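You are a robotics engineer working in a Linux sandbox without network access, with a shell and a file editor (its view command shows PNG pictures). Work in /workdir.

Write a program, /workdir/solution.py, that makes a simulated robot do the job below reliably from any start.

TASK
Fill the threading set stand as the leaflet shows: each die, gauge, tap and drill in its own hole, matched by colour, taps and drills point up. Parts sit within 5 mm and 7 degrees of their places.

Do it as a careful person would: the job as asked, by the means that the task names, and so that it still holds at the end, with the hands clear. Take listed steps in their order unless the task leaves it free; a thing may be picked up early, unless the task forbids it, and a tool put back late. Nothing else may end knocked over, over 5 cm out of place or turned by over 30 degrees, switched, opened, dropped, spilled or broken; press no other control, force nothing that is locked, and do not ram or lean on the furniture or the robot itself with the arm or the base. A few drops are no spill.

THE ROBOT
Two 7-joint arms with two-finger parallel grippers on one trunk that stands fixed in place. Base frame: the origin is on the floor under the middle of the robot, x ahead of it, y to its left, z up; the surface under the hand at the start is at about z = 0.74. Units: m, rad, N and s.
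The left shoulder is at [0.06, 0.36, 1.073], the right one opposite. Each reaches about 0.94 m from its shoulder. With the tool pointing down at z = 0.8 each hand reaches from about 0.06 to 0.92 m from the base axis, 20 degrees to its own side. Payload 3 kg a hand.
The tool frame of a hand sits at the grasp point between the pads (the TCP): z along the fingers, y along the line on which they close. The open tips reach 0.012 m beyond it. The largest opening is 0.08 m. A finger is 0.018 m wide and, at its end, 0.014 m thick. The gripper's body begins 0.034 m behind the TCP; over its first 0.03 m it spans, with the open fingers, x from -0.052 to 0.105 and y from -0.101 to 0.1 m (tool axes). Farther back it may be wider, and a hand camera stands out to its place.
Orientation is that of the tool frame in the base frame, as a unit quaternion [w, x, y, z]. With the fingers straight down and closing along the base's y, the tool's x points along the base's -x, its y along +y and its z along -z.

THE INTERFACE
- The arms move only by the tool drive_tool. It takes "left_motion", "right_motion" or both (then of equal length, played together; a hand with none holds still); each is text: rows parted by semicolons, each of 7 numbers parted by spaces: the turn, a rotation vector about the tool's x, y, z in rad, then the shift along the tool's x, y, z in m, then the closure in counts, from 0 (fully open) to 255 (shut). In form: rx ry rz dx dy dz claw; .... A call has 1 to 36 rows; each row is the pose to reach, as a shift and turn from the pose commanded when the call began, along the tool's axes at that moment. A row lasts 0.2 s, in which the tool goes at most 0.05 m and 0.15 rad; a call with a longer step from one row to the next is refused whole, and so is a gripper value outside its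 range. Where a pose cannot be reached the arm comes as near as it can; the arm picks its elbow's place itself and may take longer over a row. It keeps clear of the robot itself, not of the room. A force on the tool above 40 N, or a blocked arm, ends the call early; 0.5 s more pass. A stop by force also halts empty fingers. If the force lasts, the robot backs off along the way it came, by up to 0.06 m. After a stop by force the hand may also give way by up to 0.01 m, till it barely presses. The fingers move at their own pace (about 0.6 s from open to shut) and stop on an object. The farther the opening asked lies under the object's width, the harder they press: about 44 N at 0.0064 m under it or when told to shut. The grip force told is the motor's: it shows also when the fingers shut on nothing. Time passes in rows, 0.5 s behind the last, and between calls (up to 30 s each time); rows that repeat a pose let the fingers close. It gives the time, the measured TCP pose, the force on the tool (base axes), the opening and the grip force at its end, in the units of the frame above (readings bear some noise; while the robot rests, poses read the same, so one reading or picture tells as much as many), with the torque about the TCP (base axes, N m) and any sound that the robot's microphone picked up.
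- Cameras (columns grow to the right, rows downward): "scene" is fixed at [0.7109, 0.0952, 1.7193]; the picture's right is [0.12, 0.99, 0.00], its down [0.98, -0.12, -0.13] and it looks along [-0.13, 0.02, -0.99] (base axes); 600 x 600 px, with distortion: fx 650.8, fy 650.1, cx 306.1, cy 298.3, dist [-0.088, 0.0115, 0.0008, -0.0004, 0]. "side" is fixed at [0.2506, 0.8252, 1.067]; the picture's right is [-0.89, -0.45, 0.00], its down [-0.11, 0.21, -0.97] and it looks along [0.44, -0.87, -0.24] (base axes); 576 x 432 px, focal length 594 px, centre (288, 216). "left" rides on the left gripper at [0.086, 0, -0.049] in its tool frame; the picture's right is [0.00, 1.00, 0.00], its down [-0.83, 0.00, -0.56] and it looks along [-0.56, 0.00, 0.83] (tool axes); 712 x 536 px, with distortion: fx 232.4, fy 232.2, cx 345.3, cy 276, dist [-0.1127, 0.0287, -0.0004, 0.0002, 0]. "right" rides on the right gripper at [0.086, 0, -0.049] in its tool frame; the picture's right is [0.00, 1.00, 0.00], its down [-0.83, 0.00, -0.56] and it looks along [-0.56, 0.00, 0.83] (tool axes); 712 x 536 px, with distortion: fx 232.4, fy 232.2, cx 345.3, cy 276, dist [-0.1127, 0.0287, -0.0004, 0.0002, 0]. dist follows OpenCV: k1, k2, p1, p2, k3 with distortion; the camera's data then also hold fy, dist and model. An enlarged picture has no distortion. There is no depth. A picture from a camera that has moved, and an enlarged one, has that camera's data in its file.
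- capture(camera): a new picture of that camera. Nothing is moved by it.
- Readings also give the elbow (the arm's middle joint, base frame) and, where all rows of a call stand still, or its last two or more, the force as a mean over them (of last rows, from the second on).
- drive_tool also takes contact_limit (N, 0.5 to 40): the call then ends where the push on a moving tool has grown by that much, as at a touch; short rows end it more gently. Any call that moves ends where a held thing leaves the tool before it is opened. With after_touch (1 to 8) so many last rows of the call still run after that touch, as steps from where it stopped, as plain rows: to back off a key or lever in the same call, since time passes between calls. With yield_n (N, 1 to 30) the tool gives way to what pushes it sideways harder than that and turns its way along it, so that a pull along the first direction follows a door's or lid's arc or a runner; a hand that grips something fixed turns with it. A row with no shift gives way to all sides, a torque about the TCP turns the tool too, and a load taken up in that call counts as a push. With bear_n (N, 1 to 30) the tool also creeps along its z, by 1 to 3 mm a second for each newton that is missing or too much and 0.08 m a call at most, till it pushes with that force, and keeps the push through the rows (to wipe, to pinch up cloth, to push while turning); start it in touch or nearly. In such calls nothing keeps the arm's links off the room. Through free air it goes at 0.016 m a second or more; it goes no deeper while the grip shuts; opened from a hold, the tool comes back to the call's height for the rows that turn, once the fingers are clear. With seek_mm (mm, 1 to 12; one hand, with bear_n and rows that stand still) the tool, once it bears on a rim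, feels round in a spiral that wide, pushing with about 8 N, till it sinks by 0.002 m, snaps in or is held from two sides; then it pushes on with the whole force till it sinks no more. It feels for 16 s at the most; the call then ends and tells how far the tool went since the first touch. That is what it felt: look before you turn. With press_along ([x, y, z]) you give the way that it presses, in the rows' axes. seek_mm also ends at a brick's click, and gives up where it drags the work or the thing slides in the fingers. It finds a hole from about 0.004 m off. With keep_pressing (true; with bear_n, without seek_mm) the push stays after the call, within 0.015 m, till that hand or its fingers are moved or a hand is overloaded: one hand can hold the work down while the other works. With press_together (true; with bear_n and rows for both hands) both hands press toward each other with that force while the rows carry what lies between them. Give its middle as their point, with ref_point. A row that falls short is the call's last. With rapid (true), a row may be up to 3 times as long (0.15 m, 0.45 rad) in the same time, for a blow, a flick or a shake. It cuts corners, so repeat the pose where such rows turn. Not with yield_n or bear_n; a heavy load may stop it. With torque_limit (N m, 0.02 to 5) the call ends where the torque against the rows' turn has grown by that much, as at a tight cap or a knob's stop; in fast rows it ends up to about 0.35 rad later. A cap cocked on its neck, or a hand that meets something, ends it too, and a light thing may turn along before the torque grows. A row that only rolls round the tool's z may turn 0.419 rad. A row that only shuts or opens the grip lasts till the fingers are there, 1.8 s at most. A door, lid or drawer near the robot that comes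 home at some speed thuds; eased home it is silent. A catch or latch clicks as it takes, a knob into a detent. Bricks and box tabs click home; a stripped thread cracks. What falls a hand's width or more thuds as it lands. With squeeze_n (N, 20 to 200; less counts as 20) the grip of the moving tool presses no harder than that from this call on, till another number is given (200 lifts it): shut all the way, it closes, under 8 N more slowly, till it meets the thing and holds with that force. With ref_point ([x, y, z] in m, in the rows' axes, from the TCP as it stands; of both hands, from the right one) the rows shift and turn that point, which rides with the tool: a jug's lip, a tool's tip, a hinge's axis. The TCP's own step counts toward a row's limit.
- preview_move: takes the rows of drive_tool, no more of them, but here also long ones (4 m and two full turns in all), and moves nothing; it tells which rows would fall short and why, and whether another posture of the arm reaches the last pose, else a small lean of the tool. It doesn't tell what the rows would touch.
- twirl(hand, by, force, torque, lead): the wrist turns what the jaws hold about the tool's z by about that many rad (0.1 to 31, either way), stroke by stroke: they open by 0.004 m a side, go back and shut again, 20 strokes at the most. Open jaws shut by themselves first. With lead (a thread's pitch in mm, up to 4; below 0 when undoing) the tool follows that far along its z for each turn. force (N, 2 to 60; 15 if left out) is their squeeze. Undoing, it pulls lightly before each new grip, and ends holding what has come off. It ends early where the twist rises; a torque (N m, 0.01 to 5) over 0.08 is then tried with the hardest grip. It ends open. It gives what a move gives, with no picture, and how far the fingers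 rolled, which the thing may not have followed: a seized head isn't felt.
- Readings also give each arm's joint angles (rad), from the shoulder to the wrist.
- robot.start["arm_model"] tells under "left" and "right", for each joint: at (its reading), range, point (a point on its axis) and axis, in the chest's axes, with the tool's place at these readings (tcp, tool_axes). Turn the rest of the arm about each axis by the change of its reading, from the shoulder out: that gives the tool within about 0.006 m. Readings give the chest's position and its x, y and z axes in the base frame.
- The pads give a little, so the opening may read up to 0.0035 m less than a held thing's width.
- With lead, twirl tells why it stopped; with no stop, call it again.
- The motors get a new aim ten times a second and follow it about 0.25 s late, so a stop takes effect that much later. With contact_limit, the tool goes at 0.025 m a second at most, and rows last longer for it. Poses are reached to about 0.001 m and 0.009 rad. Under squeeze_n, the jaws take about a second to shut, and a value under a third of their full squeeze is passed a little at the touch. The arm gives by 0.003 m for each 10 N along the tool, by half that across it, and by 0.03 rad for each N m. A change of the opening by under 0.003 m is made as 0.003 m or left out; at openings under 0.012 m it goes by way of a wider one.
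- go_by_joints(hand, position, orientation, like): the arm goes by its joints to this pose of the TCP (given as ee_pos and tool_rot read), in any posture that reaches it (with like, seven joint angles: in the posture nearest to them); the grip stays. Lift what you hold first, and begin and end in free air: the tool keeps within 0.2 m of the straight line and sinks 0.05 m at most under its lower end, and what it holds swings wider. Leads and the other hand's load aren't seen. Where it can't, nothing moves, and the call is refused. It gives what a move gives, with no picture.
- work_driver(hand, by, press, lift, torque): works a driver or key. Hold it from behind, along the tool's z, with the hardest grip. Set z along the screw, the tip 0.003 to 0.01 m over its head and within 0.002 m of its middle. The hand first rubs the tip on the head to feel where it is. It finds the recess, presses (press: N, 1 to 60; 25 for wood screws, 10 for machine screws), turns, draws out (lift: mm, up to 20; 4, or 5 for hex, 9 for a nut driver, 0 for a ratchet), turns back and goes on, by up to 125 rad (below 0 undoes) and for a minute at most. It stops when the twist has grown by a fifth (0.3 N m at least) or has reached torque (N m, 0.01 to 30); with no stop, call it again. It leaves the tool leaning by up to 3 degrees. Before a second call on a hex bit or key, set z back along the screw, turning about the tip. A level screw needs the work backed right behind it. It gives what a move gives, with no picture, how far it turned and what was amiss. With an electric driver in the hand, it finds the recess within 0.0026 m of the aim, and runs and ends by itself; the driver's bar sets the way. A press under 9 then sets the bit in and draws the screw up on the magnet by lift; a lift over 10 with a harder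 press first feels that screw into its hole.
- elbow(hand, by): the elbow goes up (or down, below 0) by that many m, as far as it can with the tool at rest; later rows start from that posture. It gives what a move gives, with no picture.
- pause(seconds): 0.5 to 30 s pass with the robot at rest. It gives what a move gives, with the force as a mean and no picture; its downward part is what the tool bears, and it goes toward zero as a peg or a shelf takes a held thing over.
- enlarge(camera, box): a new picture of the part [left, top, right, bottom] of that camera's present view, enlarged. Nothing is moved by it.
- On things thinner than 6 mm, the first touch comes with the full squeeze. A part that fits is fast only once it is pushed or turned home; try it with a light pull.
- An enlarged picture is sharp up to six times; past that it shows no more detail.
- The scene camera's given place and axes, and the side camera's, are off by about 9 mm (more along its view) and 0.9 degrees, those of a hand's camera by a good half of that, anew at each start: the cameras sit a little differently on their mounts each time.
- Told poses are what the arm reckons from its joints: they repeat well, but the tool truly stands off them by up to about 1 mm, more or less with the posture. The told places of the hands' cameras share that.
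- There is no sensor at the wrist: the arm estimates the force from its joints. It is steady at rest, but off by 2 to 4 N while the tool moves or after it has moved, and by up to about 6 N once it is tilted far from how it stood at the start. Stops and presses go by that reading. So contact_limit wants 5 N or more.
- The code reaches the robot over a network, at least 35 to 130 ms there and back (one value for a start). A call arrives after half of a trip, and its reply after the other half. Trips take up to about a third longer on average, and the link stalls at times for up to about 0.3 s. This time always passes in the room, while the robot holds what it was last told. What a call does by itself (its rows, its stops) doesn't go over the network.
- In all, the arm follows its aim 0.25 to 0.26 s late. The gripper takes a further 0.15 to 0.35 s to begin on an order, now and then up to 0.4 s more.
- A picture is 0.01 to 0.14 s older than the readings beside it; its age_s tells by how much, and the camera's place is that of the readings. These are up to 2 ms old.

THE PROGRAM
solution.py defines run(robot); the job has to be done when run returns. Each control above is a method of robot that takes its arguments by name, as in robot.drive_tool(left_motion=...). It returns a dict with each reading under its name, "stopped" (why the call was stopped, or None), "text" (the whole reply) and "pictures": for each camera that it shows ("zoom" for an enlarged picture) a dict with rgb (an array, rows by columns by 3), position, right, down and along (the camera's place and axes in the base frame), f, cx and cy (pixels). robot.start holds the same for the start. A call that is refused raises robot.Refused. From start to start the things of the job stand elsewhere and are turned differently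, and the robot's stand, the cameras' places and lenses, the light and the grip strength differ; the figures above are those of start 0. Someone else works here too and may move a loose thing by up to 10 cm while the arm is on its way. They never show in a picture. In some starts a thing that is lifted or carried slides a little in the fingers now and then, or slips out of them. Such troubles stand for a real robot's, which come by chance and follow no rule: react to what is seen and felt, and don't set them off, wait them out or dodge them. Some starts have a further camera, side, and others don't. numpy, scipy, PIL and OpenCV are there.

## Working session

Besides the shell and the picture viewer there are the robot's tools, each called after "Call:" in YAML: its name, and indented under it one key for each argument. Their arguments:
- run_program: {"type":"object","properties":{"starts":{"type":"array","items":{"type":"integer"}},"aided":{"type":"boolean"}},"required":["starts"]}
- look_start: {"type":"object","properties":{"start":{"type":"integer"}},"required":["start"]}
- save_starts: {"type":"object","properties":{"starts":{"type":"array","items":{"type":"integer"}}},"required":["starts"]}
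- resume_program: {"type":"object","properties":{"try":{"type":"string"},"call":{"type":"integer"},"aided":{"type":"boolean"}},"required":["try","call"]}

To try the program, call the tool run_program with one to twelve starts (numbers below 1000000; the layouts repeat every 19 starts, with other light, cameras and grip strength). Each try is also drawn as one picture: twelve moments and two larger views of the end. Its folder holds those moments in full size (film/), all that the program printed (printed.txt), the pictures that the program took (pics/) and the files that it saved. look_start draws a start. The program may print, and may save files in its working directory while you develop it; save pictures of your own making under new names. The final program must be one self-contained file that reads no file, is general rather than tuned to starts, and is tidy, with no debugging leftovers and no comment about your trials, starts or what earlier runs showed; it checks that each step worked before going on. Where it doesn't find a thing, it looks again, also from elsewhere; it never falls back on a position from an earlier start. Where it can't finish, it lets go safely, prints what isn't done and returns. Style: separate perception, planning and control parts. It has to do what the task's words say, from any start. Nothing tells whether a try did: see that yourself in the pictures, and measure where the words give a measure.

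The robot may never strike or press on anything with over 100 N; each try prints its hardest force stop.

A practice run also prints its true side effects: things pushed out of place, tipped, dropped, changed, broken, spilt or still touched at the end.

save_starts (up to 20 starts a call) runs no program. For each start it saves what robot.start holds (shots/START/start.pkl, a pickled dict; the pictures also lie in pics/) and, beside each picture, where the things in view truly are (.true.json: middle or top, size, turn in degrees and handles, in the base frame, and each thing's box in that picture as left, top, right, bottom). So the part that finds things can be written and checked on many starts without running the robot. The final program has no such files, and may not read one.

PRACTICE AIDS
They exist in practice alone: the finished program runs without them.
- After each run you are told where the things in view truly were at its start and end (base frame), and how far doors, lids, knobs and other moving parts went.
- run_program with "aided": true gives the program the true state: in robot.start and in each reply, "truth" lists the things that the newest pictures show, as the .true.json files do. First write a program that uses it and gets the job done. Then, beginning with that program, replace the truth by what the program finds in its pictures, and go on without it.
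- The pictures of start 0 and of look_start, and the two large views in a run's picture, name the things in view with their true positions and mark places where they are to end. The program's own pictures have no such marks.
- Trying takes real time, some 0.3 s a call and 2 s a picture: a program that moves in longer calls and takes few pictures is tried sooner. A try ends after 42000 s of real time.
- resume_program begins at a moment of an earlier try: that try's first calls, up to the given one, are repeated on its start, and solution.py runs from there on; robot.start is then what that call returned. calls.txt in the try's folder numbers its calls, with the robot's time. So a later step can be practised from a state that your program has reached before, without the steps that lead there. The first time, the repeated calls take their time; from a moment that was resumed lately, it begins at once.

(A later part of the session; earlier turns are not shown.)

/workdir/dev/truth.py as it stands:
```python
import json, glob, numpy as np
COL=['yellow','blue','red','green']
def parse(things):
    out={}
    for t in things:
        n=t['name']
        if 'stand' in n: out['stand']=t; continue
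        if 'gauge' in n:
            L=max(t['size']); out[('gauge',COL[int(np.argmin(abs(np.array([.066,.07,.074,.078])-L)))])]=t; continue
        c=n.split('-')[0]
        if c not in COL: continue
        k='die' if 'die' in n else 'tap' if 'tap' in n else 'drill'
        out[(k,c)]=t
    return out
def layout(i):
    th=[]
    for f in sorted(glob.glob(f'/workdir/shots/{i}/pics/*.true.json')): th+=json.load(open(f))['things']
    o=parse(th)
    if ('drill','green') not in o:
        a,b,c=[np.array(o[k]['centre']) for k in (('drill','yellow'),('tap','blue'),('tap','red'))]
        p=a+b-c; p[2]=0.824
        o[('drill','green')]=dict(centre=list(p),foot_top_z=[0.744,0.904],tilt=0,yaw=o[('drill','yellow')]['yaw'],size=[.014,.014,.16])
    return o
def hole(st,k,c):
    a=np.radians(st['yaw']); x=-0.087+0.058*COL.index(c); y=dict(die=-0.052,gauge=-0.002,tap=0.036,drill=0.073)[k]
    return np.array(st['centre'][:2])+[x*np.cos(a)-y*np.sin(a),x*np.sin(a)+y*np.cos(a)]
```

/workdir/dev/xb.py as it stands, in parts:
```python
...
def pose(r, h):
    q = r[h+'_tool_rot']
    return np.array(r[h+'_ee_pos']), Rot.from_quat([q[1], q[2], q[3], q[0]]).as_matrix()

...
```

```bash
cd /workdir; cat > dev/t0.py <<'EOF'
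import pickle, numpy as np, sys, glob, json
sys.path.insert(0,'dev')
from xb import *
np.set_printoptions(precision=4, suppress=True, linewidth=160)
for s in (0,11):
  for k in range(4,28,3):
    pic=pickle.load(open(f'runs/008_start{s}/snap{k:02d}.pkl','rb')); h=pic['cam']
    p,R=pose(pic['state'],h)
    Rc=np.c_[pic['right'],pic['down'],pic['along']]
    pic2=pickle.load(open(f'runs/008_start{s}/snap{k+2:02d}.pkl','rb'))
    Rc2=np.c_[pic2['right'],pic2['down'],pic2['along']]
    print(s,h,R.T@(pic['position']-p),Rot.from_matrix(R.T@Rc).as_euler('zyx'), pic2['position']-pic['position'], Rot.from_matrix(Rc.T@Rc2).as_rotvec())
for s in range(0,38,4):
    st=pickle.load(open(f'shots/{s}/start.pkl','rb'))
    o=[]
    for h in ('left','right'):
        p,R=pose(st,h); pic=st['pictures'][h]
        o+=[R.T@(pic['position']-p), pic['f']]
    print(s,*o, st['pictures']['scene']['f'], st['chest position'])
EOF
python3 dev/t0.py
```

```text
0 left [ 0.0854 -0.0007 -0.049 ] [ 1.5708 -0.5987 -0.0007] [-0.0002  0.0001  0.0001] [-0.0004  0.0005 -0.0002]
0 left [ 0.0853 -0.0006 -0.0492] [ 1.5705 -0.6002 -0.0006] [0.0001 0.     0.    ] [ 0.0003 -0.0004  0.0003]
0 left [ 0.0853 -0.0008 -0.0492] [ 1.5711 -0.5997 -0.    ] [ 0.0002 -0.0001  0.    ] [-0.0003 -0.0003  0.0003]
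0 left [ 0.085  -0.0006 -0.0493] [ 1.5712 -0.5969  0.    ] [-0.0001  0.0002  0.    ] [ 0.0004 -0.0001  0.0004]
0 right [ 0.0854  0.0002 -0.0509] [ 1.571  -0.5957  0.0017] [-0.0002  0.0001  0.0001] [-0.0002  0.     -0.0002]
0 right [ 0.0855 -0.0002 -0.0506] [ 1.5703 -0.5976  0.0006] [0. 0. 0.] [ 0.0004  0.0005 -0.0003]
0 right [ 0.086  -0.0001 -0.0506] [ 1.5699 -0.5992 -0.0007] [0.0002 0.0001 0.0001] [-0.0003  0.0002 -0.    ]
0 right [ 0.0854  0.0005 -0.0505] [ 1.5725 -0.5992  0.0014] [ 0.     -0.0001 -0.0001] [-0.      0.0001 -0.0005]
11 left [ 0.085  -0.0005 -0.0491] [ 1.5699 -0.5972  0.0007] [-0.0001  0.0001  0.0001] [-0.0002  0.0004 -0.0002]
11 left [ 0.0854 -0.0006 -0.0491] [ 1.5699 -0.5961  0.0001] [0.0001 0.0001 0.    ] [ 0.0004 -0.0003  0.    ]
11 left [ 0.0851 -0.0008 -0.0494] [ 1.5701 -0.5971  0.0002] [0. 0. 0.] [-0.0002  0.      0.0003]
11 left [ 0.0849 -0.0008 -0.049 ] [ 1.5707 -0.5977 -0.0009] [-0.0001 -0.0002  0.0002] [ 0.0003 -0.0003  0.0004]
11 right [ 0.0856  0.0002 -0.0508] [ 1.5721 -0.5966  0.0002] [ 0.0007 -0.0002 -0.0003] [-0.0006  0.0043 -0.0065]
11 right [ 0.0857 -0.0001 -0.0506] [ 1.5718 -0.5971  0.0026] [-0.001   0.      0.0001] [-0.      0.0003 -0.0004]
11 right [ 0.0855  0.0006 -0.0506] [ 1.5704 -0.5974  0.001 ] [0.0001 0.0001 0.0002] [-0.0003  0.0001  0.0004]
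11 right [ 0.0851 -0.     -0.0505] [ 1.5694 -0.5982 -0.001 ] [-0.0001  0.      0.0001] [ 0.0003  0.0001 -0.0007]
0 [ 0.0851 -0.0006 -0.0492] 232.4 [ 0.0857  0.0001 -0.0508] 232.4 650.8 [-0.0001, -0.0002, 1.0732]
4 [ 0.0851 -0.0006 -0.0493] 232.4 [ 0.0856  0.     -0.0505] 232.4 583.8 [-0.0001, -0.0001, 1.0731]
8 [ 0.0852 -0.0004 -0.0492] 232.4 [ 0.0856  0.0002 -0.0511] 232.4 527.9 [-0.0, 0.0002, 1.0729]
12 [ 0.0851 -0.0008 -0.0493] 232.4 [ 0.0856  0.0002 -0.0505] 232.4 490.7 [-0.0001, 0.0002, 1.073]
16 [ 0.085  -0.0007 -0.0492] 232.4 [ 0.0858  0.     -0.0505] 232.4 567.0 [-0.0, -0.0002, 1.0732]
20 [ 0.0859 -0.0007 -0.0487] 232.4 [ 0.0858  0.0001 -0.0503] 232.4 451.5 [0.0002, -0.0, 1.0729]
24 [ 0.0849 -0.0004 -0.0492] 232.4 [ 0.0856  0.0002 -0.0504] 232.4 577.7 [0.0001, -0.0, 1.0731]
28 [ 0.0852 -0.0005 -0.0491] 232.4 [ 0.0857  0.0001 -0.0507] 232.4 631.7 [0.0001, -0.0002, 1.0731]
32 [ 0.0852 -0.0009 -0.0493] 232.4 [ 0.0857  0.0003 -0.0506] 232.4 554.8 [-0.0002, -0.0001, 1.0731]
36 [ 0.0852 -0.0007 -0.0492] 232.4 [ 0.0858  0.0002 -0.0505] 232.4 534.9 [-0.0, -0.0001, 1.0728]
```

```bash
cd /workdir; cat > src/1_model.py <<'EOF'
"""Fill the threading set stand: dies, then gauges, taps and drills, each into the hole of its colour.

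The file has five parts: what is known of the things (model), finding them in pictures (perception),
choosing grasps and ways (planning), moving the arms (control) and the job itself (task).
"""
import itertools

import cv2
import numpy as np
from scipy.optimize import least_squares
from scipy.spatial.transform import Rotation

# ======================================================================================================
# Model: poses, and the shapes of the stand and its parts
# ======================================================================================================

MM = 1e-3
UP = np.array([0.0, 0.0, 1.0])
HANDS = ("left", "right")
COLOURS = ("yellow", "blue", "red", "green")
KINDS = ("die", "gauge", "tap", "drill")  # in the leaflet's order

TABLE_Z = 0.74
RACK_Z = TABLE_Z + 26 * MM
STAND_Z = TABLE_Z + 36 * MM
STAND_HALF = np.array([0.12, 0.09])


def unit(v):
    return v / np.maximum(np.linalg.norm(v, axis=-1, keepdims=True), 1e-12)


def turn(vector):
    return Rotation.from_rotvec(vector).as_matrix()


def about_up(angle):
    return turn(UP * angle)


def wrap(angle, period=2 * np.pi):
    return (angle + period / 2) % period - period / 2


def grid(*axes):
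    return np.stack(np.meshgrid(*axes, indexing="ij"), -1).reshape(-1, len(axes))


class Pose:
    """A rigid frame: rotation matrix R and origin p."""

    def __init__(self, R=None, p=(0, 0, 0)):
        self.R = np.eye(3) if R is None else np.array(R, float)
        self.p = np.array(p, float)

    def __call__(self, points):
        return np.asarray(points) @ self.R.T + self.p

    def __matmul__(self, other):
        return Pose(self.R @ other.R, self(other.p))

    def inverse(self):
        return Pose(self.R.T, -self.R.T @ self.p)

    def shifted(self, by):
        return Pose(self.R, self.p + by)

    def nudged(self, step):
        """This frame shifted by step[:3] and turned about its origin by step[3:], in the outer axes."""
        return Pose(turn(step[3:]) @ self.R, self.p + step[:3])

    def step_to(self, other):
        return np.r_[other.p - self.p, Rotation.from_matrix(other.R @ self.R.T).as_rotvec()]

    @property
    def axis(self):
        return self.R[:, 2]

    @property
    def yaw(self):
        return np.arctan2(self.R[1, 0], self.R[0, 0])


class Part:
    """One part of the set. Its frame has the origin at its foot and z along its axis."""

    LENGTH = dict(die=(9, 11, 14, 18), gauge=(66, 70, 74, 78), tap=(72, 80, 89, 102), drill=(109, 117, 133, 160))
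    FOOT = dict(die=(25, 30, 38, 45), gauge=(8, 10, 12, 16), tap=(8, 10, 9, 12.5), drill=(6.8, 8.5, 10.2, 14))
    HEAD = dict(die=(25, 30, 38, 45), gauge=(12, 14, 16, 20), tap=(8, 10, 12, 16), drill=(6.8, 8.5, 10.2, 14))
    ROW = dict(die=-52, gauge=-2, tap=36, drill=73)

    def __init__(self, kind, colour):
        size = COLOURS.index(colour)
        self.kind, self.colour, self.name = kind, colour, f"{colour} {kind}"
        self.length = self.LENGTH[kind][size] * MM
        self.foot_radius = self.FOOT[kind][size] * MM / 2
        self.head_radius = self.HEAD[kind][size] * MM / 2
        self.hole = np.array([-87 + 58 * size, self.ROW[kind], 0]) * MM
        self.ring_radius = self.foot_radius + 4 * MM


PARTS = [Part(kind, colour) for kind in KINDS for colour in COLOURS]
EOF
cat > src/2_views.py <<'EOF'


# ======================================================================================================
# Perception: pictures
# ======================================================================================================

class View:
    """One picture with its camera's geometry and its colour maps."""

    def __init__(self, picture, mount_error=None):
        self.rgb = picture["rgb"]
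        self.size = np.array(self.rgb.shape[1::-1])
        self.focal = np.array([picture["f"], picture.get("fy", picture["f"])], float)
        self.centre = np.array([picture["cx"], picture["cy"]], float)
        self.dist = np.array(picture.get("dist", np.zeros(5)), float)
        axes = np.column_stack([picture["right"], picture["down"], picture["along"]])
        self.told = Pose(Rotation.from_matrix(axes).as_matrix(), picture["position"])
        self.pose = self.told @ (mount_error or Pose())
        self._maps = {}

    def project(self, points, pose=None):
        """Pixels of points; those behind the camera or far outside its view land off the picture."""
        pose = pose or self.pose
        local = (np.asarray(points) - pose.p) @ pose.R
        depth = np.maximum(local[..., 2], 1e-4)
        x, y = local[..., 0] / depth, local[..., 1] / depth
        if self.dist.any():
            k1, k2, p1, p2, _ = self.dist
            r2 = np.minimum(x * x + y * y, 6.0)
            gain = 1 + r2 * (k1 + k2 * r2)
            x, y = (x * gain + 2 * p1 * x * y + p2 * (r2 + 2 * x * x),
                    y * gain + 2 * p2 * x * y + p1 * (r2 + 2 * y * y))
        return np.stack([x, y], -1) * self.focal + self.centre

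    def rays(self, pixels):
        matrix = np.array([[self.focal[0], 0, self.centre[0]], [0, self.focal[1], self.centre[1]], [0, 0, 1]])
        flat = cv2.undistortPoints(np.array(pixels, float).reshape(-1, 1, 2), matrix, self.dist)[:, 0]
        return unit(np.c_[flat, np.ones(len(flat))]) @ self.pose.R.T

    def on_level(self, pixels, z):
        rays = self.rays(pixels)
        return self.pose.p + rays * (z - self.pose.p[2]) / rays[:, 2:]

    def inside(self, pixels, border=2):
        return np.all((pixels >= border) & (pixels <= self.size - 1 - border), -1)

    def pixels_per_metre(self, point):
        return self.focal[0] / max((point - self.pose.p) @ self.pose.axis, 0.01)

    def map(self, name):
        """'log' is the picture's logarithm; a colour's name gives how strongly each pixel has that colour."""
        if name not in self._maps:
            if name == "log":
                result = np.log(cv2.GaussianBlur(self.rgb.astype(np.float32), (0, 0), 0.7) + 8)
            else:
                result = colour_strength(self.map("log"), name)
            self._maps[name] = result
        return self._maps[name]

    def sample(self, name, pixels):
        """A map's values at any array of pixels; zero off the picture."""
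        flat = np.clip(pixels, -9, 9999).reshape(-1, 2).astype(np.float32)
        count, width = len(flat), 4096
        padded = np.zeros((-(-count // width) * width, 2), np.float32)
        padded[:count] = flat
        image = self.map(name)
        values = cv2.remap(image, padded.reshape(-1, width, 2), None, cv2.INTER_LINEAR)
        return values.reshape((-1,) + image.shape[2:])[:count].reshape(pixels.shape[:-1] + image.shape[2:])


def colour_strength(log, colour):
    """Zero on wood and grey, near one on the stand's printed rings, more on the parts' paint."""
    r, g, b = log[..., 0], log[..., 1], log[..., 2]
    if colour == "red":
        strength = (r - np.maximum(g, b) - 0.3) / 0.45
    elif colour == "green":
        strength = (g - np.maximum(r, b) + 0.05) / 0.45
    elif colour == "blue":
        strength = (b - np.maximum(r, g) + 0.03) / 0.45
    else:
        strength = (g - b - 0.4 - 3 * np.maximum(np.abs(r - g - 0.2) - 0.25, 0)) / 0.5
    return np.maximum(strength, 0)


def peak(profiles, offsets):
    """Place (between the samples) and height of each row's highest point."""
    rows = np.arange(len(profiles))
    best = np.clip(profiles.argmax(1), 1, profiles.shape[1] - 2)
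    before, top, after = profiles[rows, best - 1], profiles[rows, best], profiles[rows, best + 1]
    fraction = np.clip(0.5 * (before - after) / np.minimum(before - 2 * top + after, -1e-9), -1, 1)
    interior = top >= np.maximum(before, after)
    return offsets[best] + fraction * (offsets[1] - offsets[0]), top * interior


def robust_solve(residuals, start, sigma, rounds=4):
    """Gauss-Newton with outliers weighed down and a prior of zero +- sigma; gives the solution and its covariance."""
    x, sigma = np.array(start, float), np.asarray(sigma, float)
    for _ in range(rounds):
        r = residuals(x)
        slopes = np.column_stack([(residuals(x + step) - r) / 1e-6 for step in np.eye(len(x)) * 1e-6])
        weighted = slopes.T / (1 + (r / 2) ** 2)
        information = weighted @ slopes + np.diag(sigma ** -2)
        x = x - np.linalg.solve(information, weighted @ r + x / sigma ** 2)
    return x, np.linalg.inv(information)


# ======================================================================================================
# Perception: the stand
# ======================================================================================================

def search_stand(view, centre, half, yaws, cell=1.5 * MM):
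    """Rough pose of the stand's top, by matching its sixteen rings against the view laid flat, and a 0..1 score."""
    margin = 0.14
    xs, ys = (np.arange(c - h - margin, c + h + margin, cell) for c, h in zip(centre, half))
    pixels = view.project(grid(xs, ys, [STAND_Z])).reshape(len(xs), len(ys), 2)
    painted = {colour: np.minimum(view.sample(colour, pixels), 0.6) / 0.6 for colour in COLOURS}
    distance = np.hypot(*np.mgrid[-24:25, -24:25]) * cell
    responses = []
    for part in PARTS:
        ring = np.abs(distance - part.ring_radius + 1.3 * MM) < 1.1 * MM
        around = np.abs(distance - part.ring_radius - 3 * MM) < 1.1 * MM
        kernel = (ring / ring.sum() - around / around.sum()).astype(np.float32)
        response = cv2.filter2D(painted[part.colour], -1, kernel)
        responses.append(cv2.GaussianBlur(cv2.dilate(np.maximum(response, 0), np.ones((3, 3))), (0, 0), 1))
    edge = int(margin / cell)
    rows, columns = len(xs) - 2 * edge, len(ys) - 2 * edge
    best = (-1.0, None)
    for yaw in yaws:
        total = np.zeros((rows, columns), np.float32)
        for part, response in zip(PARTS, responses):
            i, j = np.round((about_up(yaw) @ part.hole)[:2] / cell).astype(int) + edge
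            total += response[i:i + rows, j:j + columns]
        i, j = np.unravel_index(total.argmax(), total.shape)
        if total[i, j] / len(PARTS) > best[0]:
            best = (total[i, j] / len(PARTS), Pose(about_up(yaw), [xs[i + edge], ys[j + edge], STAND_Z]))
    return best[1], best[0]


class RingEdges:
    """Outer edges of the stand's rings as found in one view, near where a pose of the stand puts them."""

    def __init__(self, view, stand, reach):
        self.view = view
        found = [self._trace(part, stand, reach) for part in PARTS]
        self.points, self.pixels, self.normals = (np.concatenate(column) for column in zip(*found))
        self.owner = np.repeat(np.arange(len(PARTS)), [len(points) for points, _, _ in found])

    def _trace(self, part, stand, reach):
        angles = np.linspace(0, 2 * np.pi, 48 if part.kind == "die" else 24, endpoint=False)
        outward = np.c_[np.cos(angles), np.sin(angles), 0 * angles]
        points = part.hole + part.ring_radius * outward
        pixels = self.view.project(stand(points))
        tangents = unit(self.view.project(stand(points + np.cross(UP, outward) * 1e-5)) - pixels)
        normals = tangents[:, ::-1] * [-1, 1]
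        per_mm = np.sum((self.view.project(stand(points + outward * MM)) - pixels) * normals, 1)
        normals, per_mm = normals * np.sign(per_mm)[:, None], np.abs(per_mm)
        offsets = np.linspace(-1, 1, 25)
        span = np.maximum(per_mm * reach / MM, 2.5)
        line = pixels[:, None] + (span[:, None] * offsets)[..., None] * normals[:, None]
        side = normals[:, None] * np.clip(0.5 * per_mm, 0.8, 1.5)[:, None, None]
        inner, outer = (self.view.sample(part.colour, line + sign * side) for sign in (-1, 1))
        offset, height = peak((inner - outer) * (outer < 0.8), offsets)
        good = (height > 0.2) & (per_mm > 0.7) & self.view.inside(line[:, [0, -1]]).all(1)
        return points[good], (pixels + (offset * span)[:, None] * normals)[good], normals[good]

    def residuals(self, stand, camera=None):
        """Distances in pixels from the found edges to the rings."""
        return np.sum((self.view.project(stand(self.points), camera) - self.pixels) * self.normals, 1)

    def rings_matched(self, stand):
        close = np.abs(self.residuals(stand)) < 1.0
        return int(np.sum(np.bincount(self.owner[close], minlength=len(PARTS)) >= 9))


def fit_stand(views, guess, shift=5 * MM, lean=0.02):
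    """The stand's pose as views from one place show it, and how many rings agree with it."""
    sigma = [10 * MM, 10 * MM, shift, lean, lean, 0.05]
    step, edges = np.zeros(6), []
    for reach, noise in ((3 * MM, 3.0), (2 * MM, 1.5), (1.2 * MM, 0.7), (0.8 * MM, 0.4)):
        edges = [RingEdges(view, guess.nudged(step), reach) for view in views]
        step, _ = robust_solve(
            lambda x: np.concatenate([e.residuals(guess.nudged(x)) for e in edges]) / noise, step, sigma)
    stand = guess.nudged(step)
    return stand, max(e.rings_matched(stand) for e in edges)
EOF
cat > dev/build.sh <<'EOF'
#!/bin/bash
cd /workdir; cat src/[0-9]*.py > dev/sol.py
EOF
chmod +x dev/build.sh; dev/build.sh
cat > dev/t1.py <<'EOF'
import pickle, numpy as np, sys, time
sys.path.insert(0,'/workdir/dev')
from sol import *
import truth
np.set_printoptions(precision=2, suppress=True, linewidth=160)
def L(s,k): return pickle.load(open(f'/workdir/runs/008_start{s}/snap{k:02d}.pkl','rb'))
def tstand(s):
    t=truth.layout(s)['stand']; return Pose(about_up(np.radians(t['yaw'])), t['centre'][:2]+[0.776])
if __name__=='__main__':
  for s in (0,3,4,11,18,29,27,36):
    T=tstand(s); t=time.time()
    v=View(L(s,0)); g,sc=search_stand(v,(0.68,0.05),(0.22,0.3),np.radians(np.arange(0,360,2)))
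    z=View(L(s,1)); f,n=fit_stand([z],g,shift=0.02)
    print(s,'scene',round(sc,2),T.step_to(g)*1000,T.step_to(f)*1000,n,round(time.time()-t,2))
    for k in range(5,28,3):
        t=time.time()
        v=View(L(s,k)); g2,sc=search_stand(v,f.p[:2],(0.05,0.05),f.yaw+np.radians(np.arange(-5,5.1,1)))
        f2,n=fit_stand([v],g2); e=RingEdges(v,f2,0.8*MM); r=e.residuals(f2)
        print('   ',k,round(sc,2),T.step_to(f2)*1000,n,len(r),round(np.mean(r),2),round(np.std(r),2),round(time.time()-t,2))
EOF
python3 dev/t1.py
```

```text
0 scene 0.38 [  6.    -2.     0.     0.     0.   -17.45] [  8.49  -1.95  27.22 -10.1    8.46  -0.36] 16 0.37
    5 0.7 [-1.23  0.39  7.16 -3.92 -1.27 -2.41] 16 480 0.52 0.34 0.11
    8 0.65 [-3.09 -0.68  6.38 -3.27 -4.9  -2.71] 16 480 0.44 0.35 0.12
    11 0.74 [ 2.14 -1.69  7.21 -0.6  -4.19 -0.65] 16 461 0.6 0.37 0.12
    14 0.73 [ 0.14 -2.38  6.45 -0.01 -6.56 -2.82] 16 480 0.52 0.35 0.11
    17 0.69 [  6.19   4.13  -8.64  -8.01 -10.75  -1.87] 16 480 0.44 0.31 0.11
    20 0.71 [  9.17  -1.46  -6.54 -10.75  -1.9   -4.93] 16 480 0.33 0.32 0.11
    23 0.6 [  1.07  -3.4  -10.61 -12.07   2.76   3.84] 15 412 0.45 0.31 0.11
    26 0.69 [-0.23 -6.8  -8.3  -3.81  9.45 -1.75] 16 480 0.33 0.26 0.11
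3 scene 0.38 [ 10.5  -39.5    0.     0.     0.    17.45] [  3.52 -32.34  20.01 -20.46  -1.04  12.06] 16 0.35
    5 0.81 [-4.51  0.89  3.31 -7.37 -5.39 -5.67] 16 480 0.5 0.35 0.12
    8 0.85 [ -3.55  -2.51   0.91   1.71 -10.16  -5.72] 16 480 0.49 0.39 0.12
    11 0.76 [-1.46 -3.58  4.    2.09 -8.7  -5.95] 15 416 0.56 0.37 0.11
    14 0.84 [ 1.72 -4.01  2.07 11.9  -2.09 -5.89] 16 480 0.52 0.32 0.11
    17 0.84 [-0.05  5.14  0.84 -0.73  2.1   2.78] 16 480 0.6 0.37 0.12
    20 0.86 [ 2.31  3.05  1.69 -0.18  4.6   2.75] 16 480 0.54 0.39 0.12
    23 0.66 [ 2.98  3.01 -1.08  2.39  5.68  4.14] 13 349 0.62 0.41 0.12
    26 0.84 [ 2.47 -0.66  0.55  3.22  5.51  2.5 ] 16 480 0.46 0.32 0.12
4 scene 0.29 [ 13.5   -2.5    0.     0.     0.   -17.45] [ 13.85  -4.05   4.7   -9.65  -8.78 -14.88] 16 0.37
    5 0.81 [-3.33 -7.74 -3.26 -0.12  5.92 -4.13] 16 480 0.44 0.34 0.12
    8 0.85 [ 4.28 -7.73 -1.08 -3.4   2.93 -4.64] 16 480 0.34 0.35 0.12
    11 0.72 [ 3.83 -5.84 -5.19 -3.1   5.5  -1.78] 15 461 0.46 0.41 0.12
    14 0.85 [ 8.32  1.47 -3.01 -3.63 -3.48 -3.54] 16 480 0.37 0.31 0.12
    17 0.82 [ 4.98 -1.75 -4.47 -3.69 -6.92 -4.94] 15 480 0.52 0.42 0.12
    20 0.78 [ 3.64 -4.31 -4.26 -6.9  -2.73 -6.93] 16 480 0.43 0.41 0.11
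    23 0.76 [-1.62 -4.82 -4.31 -7.44  0.42 -1.27] 14 442 0.55 0.46 0.12
    26 0.82 [-3.2  -3.36 -4.08 -4.33  6.15 -5.18] 16 480 0.42 0.35 0.12
11 scene 0.35 [19.5  4.   0.   0.   0.  -0. ] [21.95  4.64 -7.09  2.31 -7.44 -6.33] 16 0.36
    5 0.76 [-1.5   2.3   4.3  -7.56  0.48  2.71] 16 480 0.6 0.38 0.11
    8 0.77 [-3.56  0.92  2.69 -5.19 -5.24  2.5 ] 16 480 0.53 0.33 0.11
    11 0.59 [-0.16 -0.07  4.82 -1.01 -7.13  3.35] 12 388 0.62 0.43 0.11
    14 0.79 [-0.81 -1.82  3.25  9.69 -4.25  4.73] 16 480 0.49 0.37 0.11
    17 0.82 [ 0.38 -4.55  0.31  2.21 -8.22 -8.2 ] 16 480 0.54 0.42 0.12
    20 0.84 [-3.24 -3.02 -1.54 -3.11 -3.79 -9.22] 16 480 0.5 0.4 0.12
    23 0.68 [-3.38 -1.61  1.42 -7.59 -1.82 -2.69] 13 408 0.55 0.43 0.11
    26 0.83 [-2.97  1.83 -0.14 -8.56  6.11 -8.77] 16 480 0.53 0.31 0.11
18 scene 0.24 [-10.   16.5   0.    0.    0.   -0. ] [-12.49  14.18   4.91  10.36   2.59  20.19] 16 0.36
    5 0.48 [ -3.77  -1.63 -13.19   2.97   0.78  -3.57] 16 480 0.53 0.32 0.11
    8 0.4 [  2.41  -4.3  -12.71   2.93   3.56  -3.12] 16 478 0.47 0.31 0.11
    11 0.47 [ -6.51  -3.79 -11.6   -2.53   6.11  -3.31] 13 402 0.56 0.39 0.11
    14 0.48 [  2.88  -1.14 -13.34  -0.62   2.32  -2.78] 16 475 0.45 0.37 0.11
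    17 0.79 [-6.59  4.97  1.99 13.37  0.83 -0.25] 16 480 0.6 0.46 0.11
    20 0.76 [-0.81  8.61  1.83 11.65 -9.87  4.43] 16 479 0.6 0.51 0.12
    23 0.62 [  2.64   7.95   1.6    7.92 -12.72  -1.75] 13 373 0.67 0.53 0.12
    26 0.82 [  7.76   2.47   1.15  -6.69 -11.74   0.18] 16 480 0.57 0.33 0.12
29 scene 0.23 [-8.   20.5   0.    0.    0.   17.45] [-7.74 22.36 -3.62 11.93 -9.24 10.28] 16 0.36
    5 0.81 [ 2.88 -5.4  -4.2  -2.3  -0.75  1.9 ] 14 480 0.56 0.46 0.11
    8 0.78 [ 6.43 -0.78 -3.39  2.25 -3.01  2.99] 16 480 0.5 0.47 0.12
    11 0.66 [ 1.79  1.09 -6.64  0.04 -3.93  1.32] 11 444 0.63 0.55 0.11
    14 0.76 [ 0.89  4.96 -5.06  4.82 -0.28  0.88] 16 480 0.49 0.39 0.11
    17 0.8 [-6.56 -0.76  4.31 -6.19  2.25  8.92] 16 480 0.54 0.43 0.11
    20 0.82 [-5.95  3.    3.17 -3.54  5.72  9.02] 16 478 0.53 0.43 0.11
    23 0.6 [-0.69  4.75  5.2   2.1   4.98  9.16] 12 389 0.54 0.46 0.11
    26 0.79 [ 2.1   4.03  4.87  5.75  4.38 10.83] 16 480 0.52 0.39 0.12
27 scene 0.31 [ -9.    10.     0.     0.     0.   -17.45] [ -9.04   8.64   2.07   6.14  16.65 -16.82] 16 0.35
    5 0.54 [  0.93  -4.78 -11.49  17.1    0.18  -3.61] 16 480 0.68 0.46 0.11
    8 0.49 [ 5.22 -4.43 -8.7   8.41 13.15 -3.3 ] 16 479 0.61 0.45 0.11
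    11 0.62 [ -1.62  -3.34 -10.02   8.51  14.54  -7.16] 16 459 0.72 0.44 0.11
    14 0.6 [  3.24   0.07  -9.51 -11.25  11.44  -5.78] 16 480 0.57 0.31 0.11
    17 0.68 [  2.31   8.02   6.27  11.15  -1.11 -11.23] 16 480 0.7 0.43 0.11
    20 0.5 [  6.65   3.67   7.56   8.27 -12.13  -9.06] 16 476 0.63 0.43 0.12
    23 0.81 [ 10.94   1.09   0.51   1.07 -11.8  -12.6 ] 15 459 0.74 0.43 0.12
    26 0.72 [  7.06  -7.19   5.08  -8.39 -12.11 -10.4 ] 16 480 0.62 0.44 0.11
36 scene 0.21 [ 4.  -0.5  0.   0.   0.   0. ] [ 3.93 -0.99 -0.76 -3.77  3.38 -3.34] 15 0.35
    5 0.76 [-0.51  0.24  5.52 -2.49  3.95  3.37] 16 480 0.48 0.32 0.11
    8 0.72 [-2.39 -1.06  4.83 -7.01  0.88  2.16] 16 471 0.43 0.34 0.11
    11 0.76 [ 1.61 -2.23  5.53 -2.09  0.98  5.29] 16 480 0.51 0.35 0.11
    14 0.74 [ 0.41 -2.76  4.84 -4.66 -6.45  3.2 ] 16 480 0.45 0.29 0.11
    17 0.83 [-3.19 -2.02  0.51 -8.12  8.18 -4.6 ] 16 480 0.42 0.41 0.11
    20 0.83 [-4.2   0.89  0.81  0.91 10.83 -2.8 ] 16 480 0.36 0.39 0.11
    23 0.76 [-1.18  1.73  3.31  2.71 10.59 -6.03] 16 455 0.39 0.5 0.11
    26 0.85 [ 0.48  3.19  2.56  9.81  2.98 -5.09] 16 480 0.32 0.39 0.12
```

```bash
cd /workdir; cat > dev/t2.py <<'EOF'
from t1 import *
S=(0,3,4,11,18,29,27,36)
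fits={}
for s in S:
    T=tstand(s)
    for k in range(5,28,3):
        v=View(L(s,k)); g2,sc=search_stand(v,T.p[:2],(0.03,0.03),T.yaw+np.radians(np.arange(-2,2.1,1)))
        fits[s,k]=(v,fit_stand([v],g2,shift=0.02)[0])
for it in range(4):
    A=[[] for p in PARTS]; Bv=[[] for p in PARTS]; allr=[]
    for key,(v,f) in fits.items():
        f,n=fit_stand([v],f); fits[key]=(v,f)
        e=RingEdges(v,f,0.8*MM); r=e.residuals(f); allr.append(r)
        def dr(d): return (np.sum((v.project(f(e.points+d*1e-4))-e.pixels)*e.normals,1)-r)*10
        out=unit(e.points-np.array([p.hole for p in PARTS])[e.owner])
        J=np.c_[dr(np.array([1,0,0])),dr(np.array([0,1,0])),dr(out),np.ones(len(r))]
        for i in range(16):
            m=(e.owner==i)&(abs(r)<2); A[i].append(J[m]); Bv[i].append(-r[m])
    print(np.std(np.concatenate(allr)))
    for i,p in enumerate(PARTS):
        x=np.linalg.lstsq(np.concatenate(A[i])[:,:3],np.concatenate(Bv[i]),rcond=None)[0]
        x4=np.linalg.lstsq(np.concatenate(A[i]),np.concatenate(Bv[i]),rcond=None)[0]
        p.hole[:2]+=x[:2]*MM; p.ring_radius+=x[2]*MM
        if it==3: print(p.name,p.hole*1000,round((p.ring_radius-p.foot_radius)*1000,2),x4)
# full vs zoom
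for s in S[:4]:
  for k in (5,8,11,14):
    v,f=fits[s,k]; w=View(L(s,k-1)); e=RingEdges(w,w.pose@v.pose.inverse()@f,1*MM); r=e.residuals(w.pose@v.pose.inverse()@f)
    if len(r)>30: print(s,k,len(r),np.linalg.lstsq(np.c_[e.normals,np.ones(len(r))],r,rcond=None)[0], v.focal[0]/w.focal[0], v.centre, L(s,k)['box'])
EOF
cd dev; python3 t2.py
```

```text
0.40366769917357287
0.2597460816660456
0.25863686737864583
0.25868515905319844
yellow die [-87.15 -52.06   0.  ] 3.83 [-0.01  0.   -0.11  0.23]
blue die [-29.07 -52.03   0.  ] 3.85 [-0.    0.    0.04 -0.07]
red die [ 29.03 -52.04   0.  ] 3.77 [-0.    0.01  0.1  -0.2 ]
green die [ 87.12 -52.04   0.  ] 3.95 [-0.    0.01  0.17 -0.37]
yellow gauge [-87.15  -1.98   0.  ] 3.67 [-0.01 -0.   -0.18  0.37]
blue gauge [-29.04  -1.96   0.  ] 3.65 [-0.    0.    0.11 -0.21]
red gauge [29.04 -2.    0.  ] 3.58 [ 0.    0.    0.15 -0.3 ]
green gauge [87.13 -1.96  0.  ] 3.75 [-0.    0.    0.3  -0.63]
yellow tap [-87.14  36.06   0.  ] 3.68 [-0.   -0.01 -0.21  0.43]
blue tap [-29.04  36.1    0.  ] 3.65 [ 0.   -0.    0.15 -0.31]
red tap [29.05 36.07  0.  ] 3.58 [ 0.   -0.    0.16 -0.32]
green tap [87.13 36.09  0.  ] 3.75 [-0.   -0.    0.35 -0.74]
yellow drill [-87.14  73.2    0.  ] 3.63 [-0.   -0.01 -0.13  0.27]
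blue drill [-29.04  73.19   0.  ] 3.67 [ 0.   -0.01  0.16 -0.33]
red drill [29.05 73.19  0.  ] 3.62 [ 0.   -0.01  0.14 -0.28]
green drill [87.14 73.18  0.  ] 3.78 [ 0.   -0.01  0.33 -0.71]
0 8 72 [0.3  0.53 0.  ] 3.5090361445783134 [617.  348.8] [np.float64(181.8812621081586), np.float64(195.5869571100992), np.float64(372.78487962342103), np.float64(315.8433299085108)]
0 11 376 [0.49 0.17 0.07] 3.163511187607573 [599.1 231. ] [np.float64(193.1670979370337), np.float64(207.77883513617195), np.float64(354.1081604315161), np.float64(367.9703882480503)]
0 14 203 [0.29 0.28 0.18] 2.5137693631669538 [499.7 375.4] [np.float64(185.55232716184793), np.float64(139.34078103354963), np.float64(403.6709610048061), np.float64(337.1857478594163)]
3 8 41 [0.31 0.39 0.16] 3.5090361445783134 [617. 343.] [np.float64(181.89668370387878), np.float64(196.84906732957853), np.float64(372.765887375013), np.float64(317.6772111815468)]
3 11 256 [0.55 0.21 0.16] 3.240963855421687 [633.  102.4] [np.float64(187.54436023863806), np.float64(246.91605556261086), np.float64(346.45747936307043), np.float64(400.26415930488025)]
3 14 192 [ 0.47 -0.06  0.05] 2.524956970740103 [501.9 377.3] [np.float64(184.98514294083716), np.float64(139.09848590629412), np.float64(403.25807854032394), np.float64(336.99023962187164)]
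4 8 43 [ 0.37  0.52 -0.1 ] 3.505593803786575 [620.4 342.9] [np.float64(180.81997863309775), np.float64(196.45362549579065), np.float64(371.73740225900195), np.float64(317.00324999387027)]
4 11 262 [ 0.51  0.21 -0.06] 3.1600688468158347 [602.1 227.6] [np.float64(192.69253679423173), np.float64(208.56440661361586), np.float64(353.7884526473362), np.float64(368.6274683182477)]
4 14 168 [ 0.35  0.32 -0.  ] 2.5137693631669538 [499.9 378.3] [np.float64(185.77601176060134), np.float64(138.9897732439845), np.float64(403.95178105820605), np.float64(336.8674765851879)]
11 8 34 [0.26 0.75 0.01] 3.5090361445783134 [617.  344.8] [np.float64(181.49926824623554), np.float64(196.88809908876777), np.float64(372.4045483594688), np.float64(316.99082589709525)]
11 11 138 [0.4  0.26 0.1 ] 3.2986230636833045 [687.8  38.3] [np.float64(175.36621565916013), np.float64(265.56169968396796), np.float64(331.4355868457087), np.float64(414.4589574044903)]
11 14 173 [ 0.5   0.39 -0.06] 2.5124784853700515 [502.6 375.5] [np.float64(183.69602769025906), np.float64(139.28672502651867), np.float64(403.0278155026466), np.float64(337.9901126329739)]
```

```bash
cd /workdir; sed -i 's/self.foot_radius + 4 \* MM/self.foot_radius + 3.7 * MM/' src/1_model.py; sed -i 's/self.centre = np.array(\[picture\["cx"\], picture\["cy"\]\], float)/self.centre = np.array([picture["cx"], picture["cy"]]) - 0.5/' src/2_views.py; dev/build.sh; cat > dev/t3.py <<'EOF'
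from t1 import *
S=(0,3,4,11,18,29,27,36)
for s in S:
    T=tstand(s)
    for ks in (range(5,16,3),range(17,28,3)):
        sights=[]
        for k in ks:
            v=View(L(s,k)); g2,sc=search_stand(v,T.p[:2],(0.03,0.03),T.yaw+np.radians(np.arange(-2,2.1,1)))
            f=fit_stand([v],g2,shift=0.02)[0]
            sights.append((v.told, v.told.inverse()@f))
        def res(x):
            M=Pose().nudged(x[:6]); St=T.nudged(np.r_[x[6:9],0,0,x[9]])
            return np.concatenate([St.step_to(c@M@f)/([0.5*MM]*3+[0.002]*3) for c,f in sights])
        for sz in (0.02,1e-5):
            x,C=robust_solve(res,np.zeros(10),[.006]*3+[.01]*3+[.02,.02,sz,.1])
            r=res(x).reshape(-1,6)*[.5,.5,.5,2,2,2]
            print(s,x[:6]*1000,'stand',x[6:]*1000,'rms',np.sqrt((r**2).mean(0)))
        if s==0: print(r, np.sqrt(np.diag(C))*1000)
EOF
cd dev; python3 t3.py
```

```text
0 [ 0.07 -1.2   6.67  4.11  1.94  0.47] stand [ 0.29 -0.57  0.43 -1.31] rms [0.11 0.09 0.23 0.46 1.08 0.3 ]
0 [ 0.04 -1.41  7.02  4.16  1.97  0.41] stand [ 0.28 -0.59  0.   -1.25] rms [0.1  0.09 0.25 0.49 1.07 0.3 ]
[[-0.05  0.11 -0.18  0.25 -0.95 -0.49]
 [ 0.16 -0.01  0.33  0.2  -1.16  0.1 ]
 [ 0.   -0.14  0.24  0.33  0.87  0.32]
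 [-0.1   0.04 -0.23 -0.86 -1.25  0.06]] [0.75 0.47 0.29 0.99 1.79 2.65 0.4  0.36 0.01 3.08]
0 [ 0.8  -1.48 -8.89 -2.32  9.31  5.36] stand [ 0.17  0.26 -0.19 -0.35] rms [0.04 0.03 0.26 0.56 0.93 0.33]
0 [ 0.78 -1.39 -9.05 -2.34  9.36  5.27] stand [ 0.17  0.25 -0.   -0.26] rms [0.03 0.02 0.26 0.54 0.94 0.32]
[[-0.02 -0.02 -0.44 -0.65 -1.48 -0.26]
 [ 0.02  0.02  0.06  0.48 -1.14  0.25]
 [ 0.05  0.03  0.01  0.28  0.01  0.39]
 [-0.05 -0.03  0.26  0.67 -0.29 -0.38]] [0.77 0.48 0.29 0.99 1.78 2.62 0.4  0.36 0.01 3.05]
3 [ 3.43  3.7   3.81  9.72 -0.42 -5.62] stand [ 0.18  0.27  0.15 -1.12] rms [0.08 0.13 0.21 1.22 0.8  0.52]
3 [ 3.41  3.63  3.93  9.74 -0.4  -5.66] stand [ 0.18  0.27  0.   -1.08] rms [0.08 0.13 0.21 1.22 0.8  0.52]
3 [-0.74 -4.15 -1.   -3.27 -1.61  1.72] stand [-0.09  1.16  0.59  0.84] rms [0.02 0.14 0.38 1.15 1.   0.63]
3 [-0.62 -4.44 -0.54 -3.18 -1.85  2.12] stand [-0.08  1.18  0.    0.39] rms [0.15 0.1  0.38 1.15 1.06 0.64]
4 [ 4.65 -3.71 -5.32 -1.72  3.03  2.62] stand [ 0.07 -0.02 -0.01 -3.67] rms [0.06 0.08 0.08 0.93 1.66 0.3 ]
4 [ 4.66 -3.7  -5.32 -1.72  3.03  2.62] stand [ 0.07 -0.02 -0.   -3.67] rms [0.06 0.08 0.08 0.93 1.66 0.3 ]
4 [ 2.2   1.68 -3.22 -0.48  6.44  3.01] stand [ 0.38 -0.58  0.26 -3.26] rms [0.06 0.05 0.24 0.93 1.14 0.43]
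4 [ 2.22  1.55 -3.01 -0.45  6.41  3.06] stand [ 0.38 -0.56  0.   -3.31] rms [0.11 0.06 0.24 0.92 1.15 0.43]
11 [ 0.58  1.92  5.28  6.9  -0.51  3.02] stand [-0.33  0.63 -0.36  0.9 ] rms [0.03 0.08 0.1  1.28 0.91 0.34]
11 [ 0.63  2.09  5.    6.84 -0.6   3.19] stand [-0.33  0.65 -0.    0.71] rms [0.11 0.1  0.11 1.3  0.88 0.34]
11 [-2.39  3.99  3.64  3.42 10.16 -0.82] stand [-0.19 -0.84 -0.27 -1.84] rms [0.2  0.09 0.09 0.93 0.82 0.2 ]
11 [-2.41  4.12  3.42  3.38 10.21 -0.9 ] stand [-0.19 -0.85 -0.   -1.75] rms [0.22 0.09 0.09 0.95 0.8  0.19]
18 [  2.25   5.44 -10.42  -3.43   2.76  -5.77] stand [-0.12  0.4   0.08  3.  ] rms [0.07 0.12 0.13 0.6  0.74 0.35]
18 [  2.24   5.41 -10.36  -3.42   2.78  -5.79] stand [-0.12  0.4   0.    3.03] rms [0.09 0.12 0.13 0.59 0.74 0.35]
18 [-6.57  1.61  0.36 11.55 -4.95 -4.43] stand [-0.09 -0.24 -0.08  1.58] rms [0.11 0.16 0.14 0.79 0.63 0.37]
18 [-6.59  1.65  0.3  11.54 -4.92 -4.47] stand [-0.09 -0.24 -0.    1.63] rms [0.11 0.16 0.14 0.79 0.63 0.37]
29 [-2.82 -1.62 -6.17  2.35  1.71 -5.4 ] stand [-0.39 -0.53 -0.31  7.05] rms [0.05 0.07 0.1  1.72 1.37 0.63]
29 [-2.79 -1.48 -6.42  2.3   1.67 -5.32] stand [-0.39 -0.51 -0.    6.96] rms [0.04 0.08 0.11 1.75 1.34 0.63]
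29 [-4.31 -2.95  5.85 -6.24 -2.37  3.95] stand [-0.64 -0.73  0.17  5.46] rms [0.09 0.09 0.16 0.71 1.2  0.23]
29 [-4.28 -3.03  5.99 -6.21 -2.42  4.04] stand [-0.64 -0.72  0.    5.36] rms [0.08 0.08 0.16 0.69 1.22 0.23]
27 [  2.49  -2.33  -8.48 -15.37  -4.74  -1.31] stand [ 0.49 -1.56  0.14 -6.3 ] rms [0.18 0.14 0.21 0.46 0.64 0.68]
27 [  2.48  -2.4   -8.37 -15.36  -4.73  -1.33] stand [ 0.48 -1.57  0.   -6.28] rms [0.18 0.14 0.22 0.46 0.64 0.68]
27 [-1.8  -6.18  0.56 12.71 -1.36 -5.53] stand [ 0.49 -0.84 -0.8  -6.54] rms [0.1  0.11 0.2  0.66 0.91 0.61]
27 [-1.83 -5.8  -0.09 12.63 -1.32 -5.59] stand [ 0.51 -0.88 -0.   -6.47] rms [0.26 0.08 0.22 0.66 0.93 0.61]
36 [ 0.28 -0.95  5.13  0.76  1.32  7.23] stand [ 0.32 -0.98  0.63 -1.44] rms [0.05 0.22 0.23 0.51 0.9  0.35]
36 [ 0.24 -1.25  5.64  0.82  1.37  7.14] stand [ 0.3  -1.01  0.   -1.34] rms [0.15 0.21 0.23 0.52 0.92 0.34]
36 [ -1.17  -2.23   3.48 -10.32  -4.02  -2.37] stand [ 0.   -0.47  0.07 -4.09] rms [0.06 0.08 0.24 1.14 1.47 0.67]
36 [ -1.16  -2.26   3.53 -10.31  -4.02  -2.35] stand [ 0.   -0.47  0.   -4.11] rms [0.05 0.08 0.24 1.13 1.47 0.68]
```

```bash
cd /workdir; grep -n "move\|grip" runs/006_start0/printed.txt | sed -n 5,22p | cut -c1-190; python3 - <<'EOF'
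import sys; sys.path.insert(0,'dev')
import truth
for s in (0,1,5):
  o=truth.layout(s)
  print(s)
  for k,t in o.items(): print('  ',k,t['centre'],t.get('yaw'),t['size'] if s==0 else '')
EOF
```

```text
10:move left 2 [0.7296 0.1076 0.9389] [-45.07  36.46  18.9 ] [-0.0009 -0.0809 -0.0044] None [1.2, -0.1, 0.1] 0.08 0.38 8.7
11:move left 1 [0.7274 0.1058 0.9367] [ 8.19 17.71 16.7 ] [-0.0009 -0.0726 -0.0044] None [1.7, -0.9, 0.6] 0.08 0.38 9.4
12:move left 2 [0.7221 0.0999 0.9081] [ 2.89 11.81 48.1 ] [ 0.0024 -0.044  -0.0014] None [-0.4, -1.6, 1.0] 0.08 0.56 10.5
18:move left 1 [0.7202 0.0988 0.9087] [  0.99  10.71 -11.3 ] [-0.001  -0.0377  0.0039] None [0.2, -0.6, 1.4] 0.08 0.42 11.7
19:move left 2 [0.6636 0.1049 0.9204] [-0.14 -0.15  0.4 ] [-0.0029  0.0011 -0.0049] None [0.3, -1.0, 0.9] 0.08 0.8 13.3
20:move left 2 [0.6641 0.1052 0.8604] [0.36 0.15 0.4 ] [ 0.0039 -0.0028  0.001 ] None [0.1, -0.7, 0.2] 0.08 0.82 14.7
26:move left 2 [0.6643 0.1048 0.9194] [ 0.56 -0.25 -0.6 ] [ 0.0039 -0.0028  0.001 ] None [0.9, -1.3, -0.2] 0.08 0.67 16.4
27:move left 2 [0.6081 0.1222 0.9208] [-0.18  0.19  0.8 ] [-0.0053 -0.0008 -0.0034] None [-0.5, -1.0, -1.0] 0.08 0.65 17.8
28:move left 2 [0.6085 0.1218 0.8596] [ 0.22 -0.21 -0.4 ] [0.0019 0.0074 0.0005] None [0.5, -1.1, 2.2] 0.08 0.64 19.2
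34:move left 2 [0.6075 0.1219 0.9203] [-0.78 -0.11  0.3 ] [ 0.0014 -0.0008  0.0024] None [0.2, -0.1, 1.4] 0.08 0.76 20.9
35:move left 7 [0.4993 0.3002 1.0497] [-0.7  0.2 -0.3] [-0.002 -0.004  0.004] None [0.2, -1.5, 1.7] 0.08 1.07 23.3
36:move right 5 [ 0.4499 -0.25    1.0487] [-0.1  0.  -1.3] [0.002 0.006 0.004] None [0.2, 0.1, -2.0] 0.08 0.89 25.3
37:move right 15 [ 0.4496 -0.05    0.9307] [-0.4  0.   0.7] [ 0.0026 -0.0033 -0.0044] None [-0.5, -1.7, -0.7] 0.08 1.89 29.2
38:move left 8 [0.7823 0.3484 1.0495] [-0.7  0.4 -0.5] [ 0.     0.002 -0.006] None [-0.1, -0.1, 0.8] 0.039 1.19 31.8
39:move left 3 [0.7834 0.348  0.9336] [ 0.4  0.  -0.4] [0.    0.002 0.004] None [0.2, -1.4, 2.0] 0.039 0.92 33.4
42:move left 5 [0.7834 0.3481 0.8845] [0.4 0.1 0.5] [ 0.    -0.004 -0.002] None [-0.2, -1.0, 0.7] 0.039 0.92 35.6
44:grip left 255 0.0137 44.1 [0.1, -0.9, 2.9] [0.7828, 0.3481, 0.8847] None 36.9
46:move left 9 [0.7834 0.348  1.0492] [ 0.4  0.  -0.8] [ 0.     0.006 -0.002] None [-0.5, -1.2, -0.1] 0.0137 3.53 39.7
0
   stand [0.662, 0.131, 0.758] 163.0 [0.24, 0.18, 0.036]
   ('die', 'yellow') [0.491, -0.094, 0.77] -89.0 [0.025, 0.025, 0.009]
   ('gauge', 'yellow') [0.667, 0.296, 0.779] -90.0 [0.014, 0.012, 0.066]
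   ('tap', 'yellow') [0.666, -0.118, 0.78] -89.0 [0.008, 0.008, 0.072]
   ('drill', 'yellow') [0.783, 0.296, 0.798] -90.0 [0.007, 0.007, 0.109]
   ('die', 'blue') [0.609, 0.322, 0.771] -90.0 [0.03, 0.03, 0.011]
   ('gauge', 'blue') [0.608, -0.118, 0.781] -89.0 [0.016, 0.014, 0.07]
   ('tap', 'blue') [0.725, 0.348, 0.784] -90.0 [0.01, 0.01, 0.08]
   ('drill', 'blue') [0.723, -0.065, 0.802] -89.0 [0.008, 0.008, 0.117]
   ('die', 'red') [0.551, 0.322, 0.773] -90.0 [0.038, 0.037, 0.014]
   ('gauge', 'red') [0.607, -0.066, 0.783] -89.0 [0.018, 0.016, 0.074]
   ('tap', 'red') [0.725, 0.296, 0.788] -90.0 [0.012, 0.012, 0.089]
   ('drill', 'red') [0.724, -0.117, 0.81] -89.0 [0.01, 0.01, 0.133]
   ('die', 'green') [0.549, -0.093, 0.775] -89.0 [0.045, 0.044, 0.018]
   ('gauge', 'green') [0.663, 0.395, 0.779] 135.0 [0.023, 0.02, 0.078]
   ('tap', 'green') [0.665, -0.066, 0.795] -89.0 [0.015, 0.015, 0.102]
   ('drill', 'green') [np.float64(0.783), np.float64(0.3479999999999999), np.float64(0.824)] -90.0 [0.014, 0.014, 0.16]
1
   stand [0.631, 0.014, 0.758] 167.0 
   ('die', 'yellow') [0.551, -0.219, 0.77] -84.0 
   ('gauge', 'yellow') [0.649, 0.203, 0.779] -98.0 
   ('tap', 'yellow') [0.727, -0.225, 0.78] -84.0 
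   ('drill', 'yellow') [0.764, 0.188, 0.798] -98.0 
   ('die', 'blue') [0.595, 0.237, 0.771] -98.0 
   ('gauge', 'blue') [0.669, -0.232, 0.781] -84.0 
   ('tap', 'blue') [0.713, 0.247, 0.784] -98.0 
   ('drill', 'blue') [0.778, -0.167, 0.802] -84.0 
   ('die', 'red') [0.537, 0.245, 0.773] -98.0 
   ('gauge', 'red') [0.663, -0.18, 0.783] -84.0 
   ('tap', 'red') [0.706, 0.196, 0.788] -98.0 
   ('drill', 'red') [0.784, -0.219, 0.81] -84.0 
   ('die', 'green') [0.608, -0.212, 0.775] -84.0 
   ('gauge', 'green') [0.656, 0.255, 0.785] -98.0 
   ('tap', 'green') [0.721, -0.174, 0.795] -84.0 
   ('drill', 'green') [np.float64(0.7709999999999999), np.float64(0.239), np.float64(0.824)] -98.0 
5
   stand [0.617, 0.008, 0.758] -17.0 
   ('die', 'yellow') [0.463, -0.188, 0.77] -95.0 
   ('gauge', 'yellow') [0.656, 0.205, 0.779] -86.0 
   ('tap', 'yellow') [0.634, -0.229, 0.78] -95.0 
   ('drill', 'yellow') [0.772, 0.214, 0.798] -86.0 
   ('die', 'blue') [0.596, 0.227, 0.771] -86.0 
   ('gauge', 'blue') [0.576, -0.223, 0.781] -95.0 
   ('tap', 'blue') [0.71, 0.262, 0.784] -86.0 
   ('drill', 'blue') [0.696, -0.182, 0.802] -95.0 
   ('die', 'red') [0.539, 0.223, 0.773] -86.0 
   ('gauge', 'red') [0.581, -0.172, 0.783] -95.0 
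   ('tap', 'red') [0.714, 0.21, 0.788] -86.0 
   ('drill', 'red') [0.692, -0.234, 0.81] -95.0 
   ('die', 'green') [0.521, -0.193, 0.775] -95.0 
   ('gauge', 'green') [0.652, 0.257, 0.785] -86.0 
   ('tap', 'green') [0.639, -0.177, 0.795] -95.0 
   ('drill', 'green') [np.float64(0.768), np.float64(0.266), np.float64(0.824)] -86.0 
```

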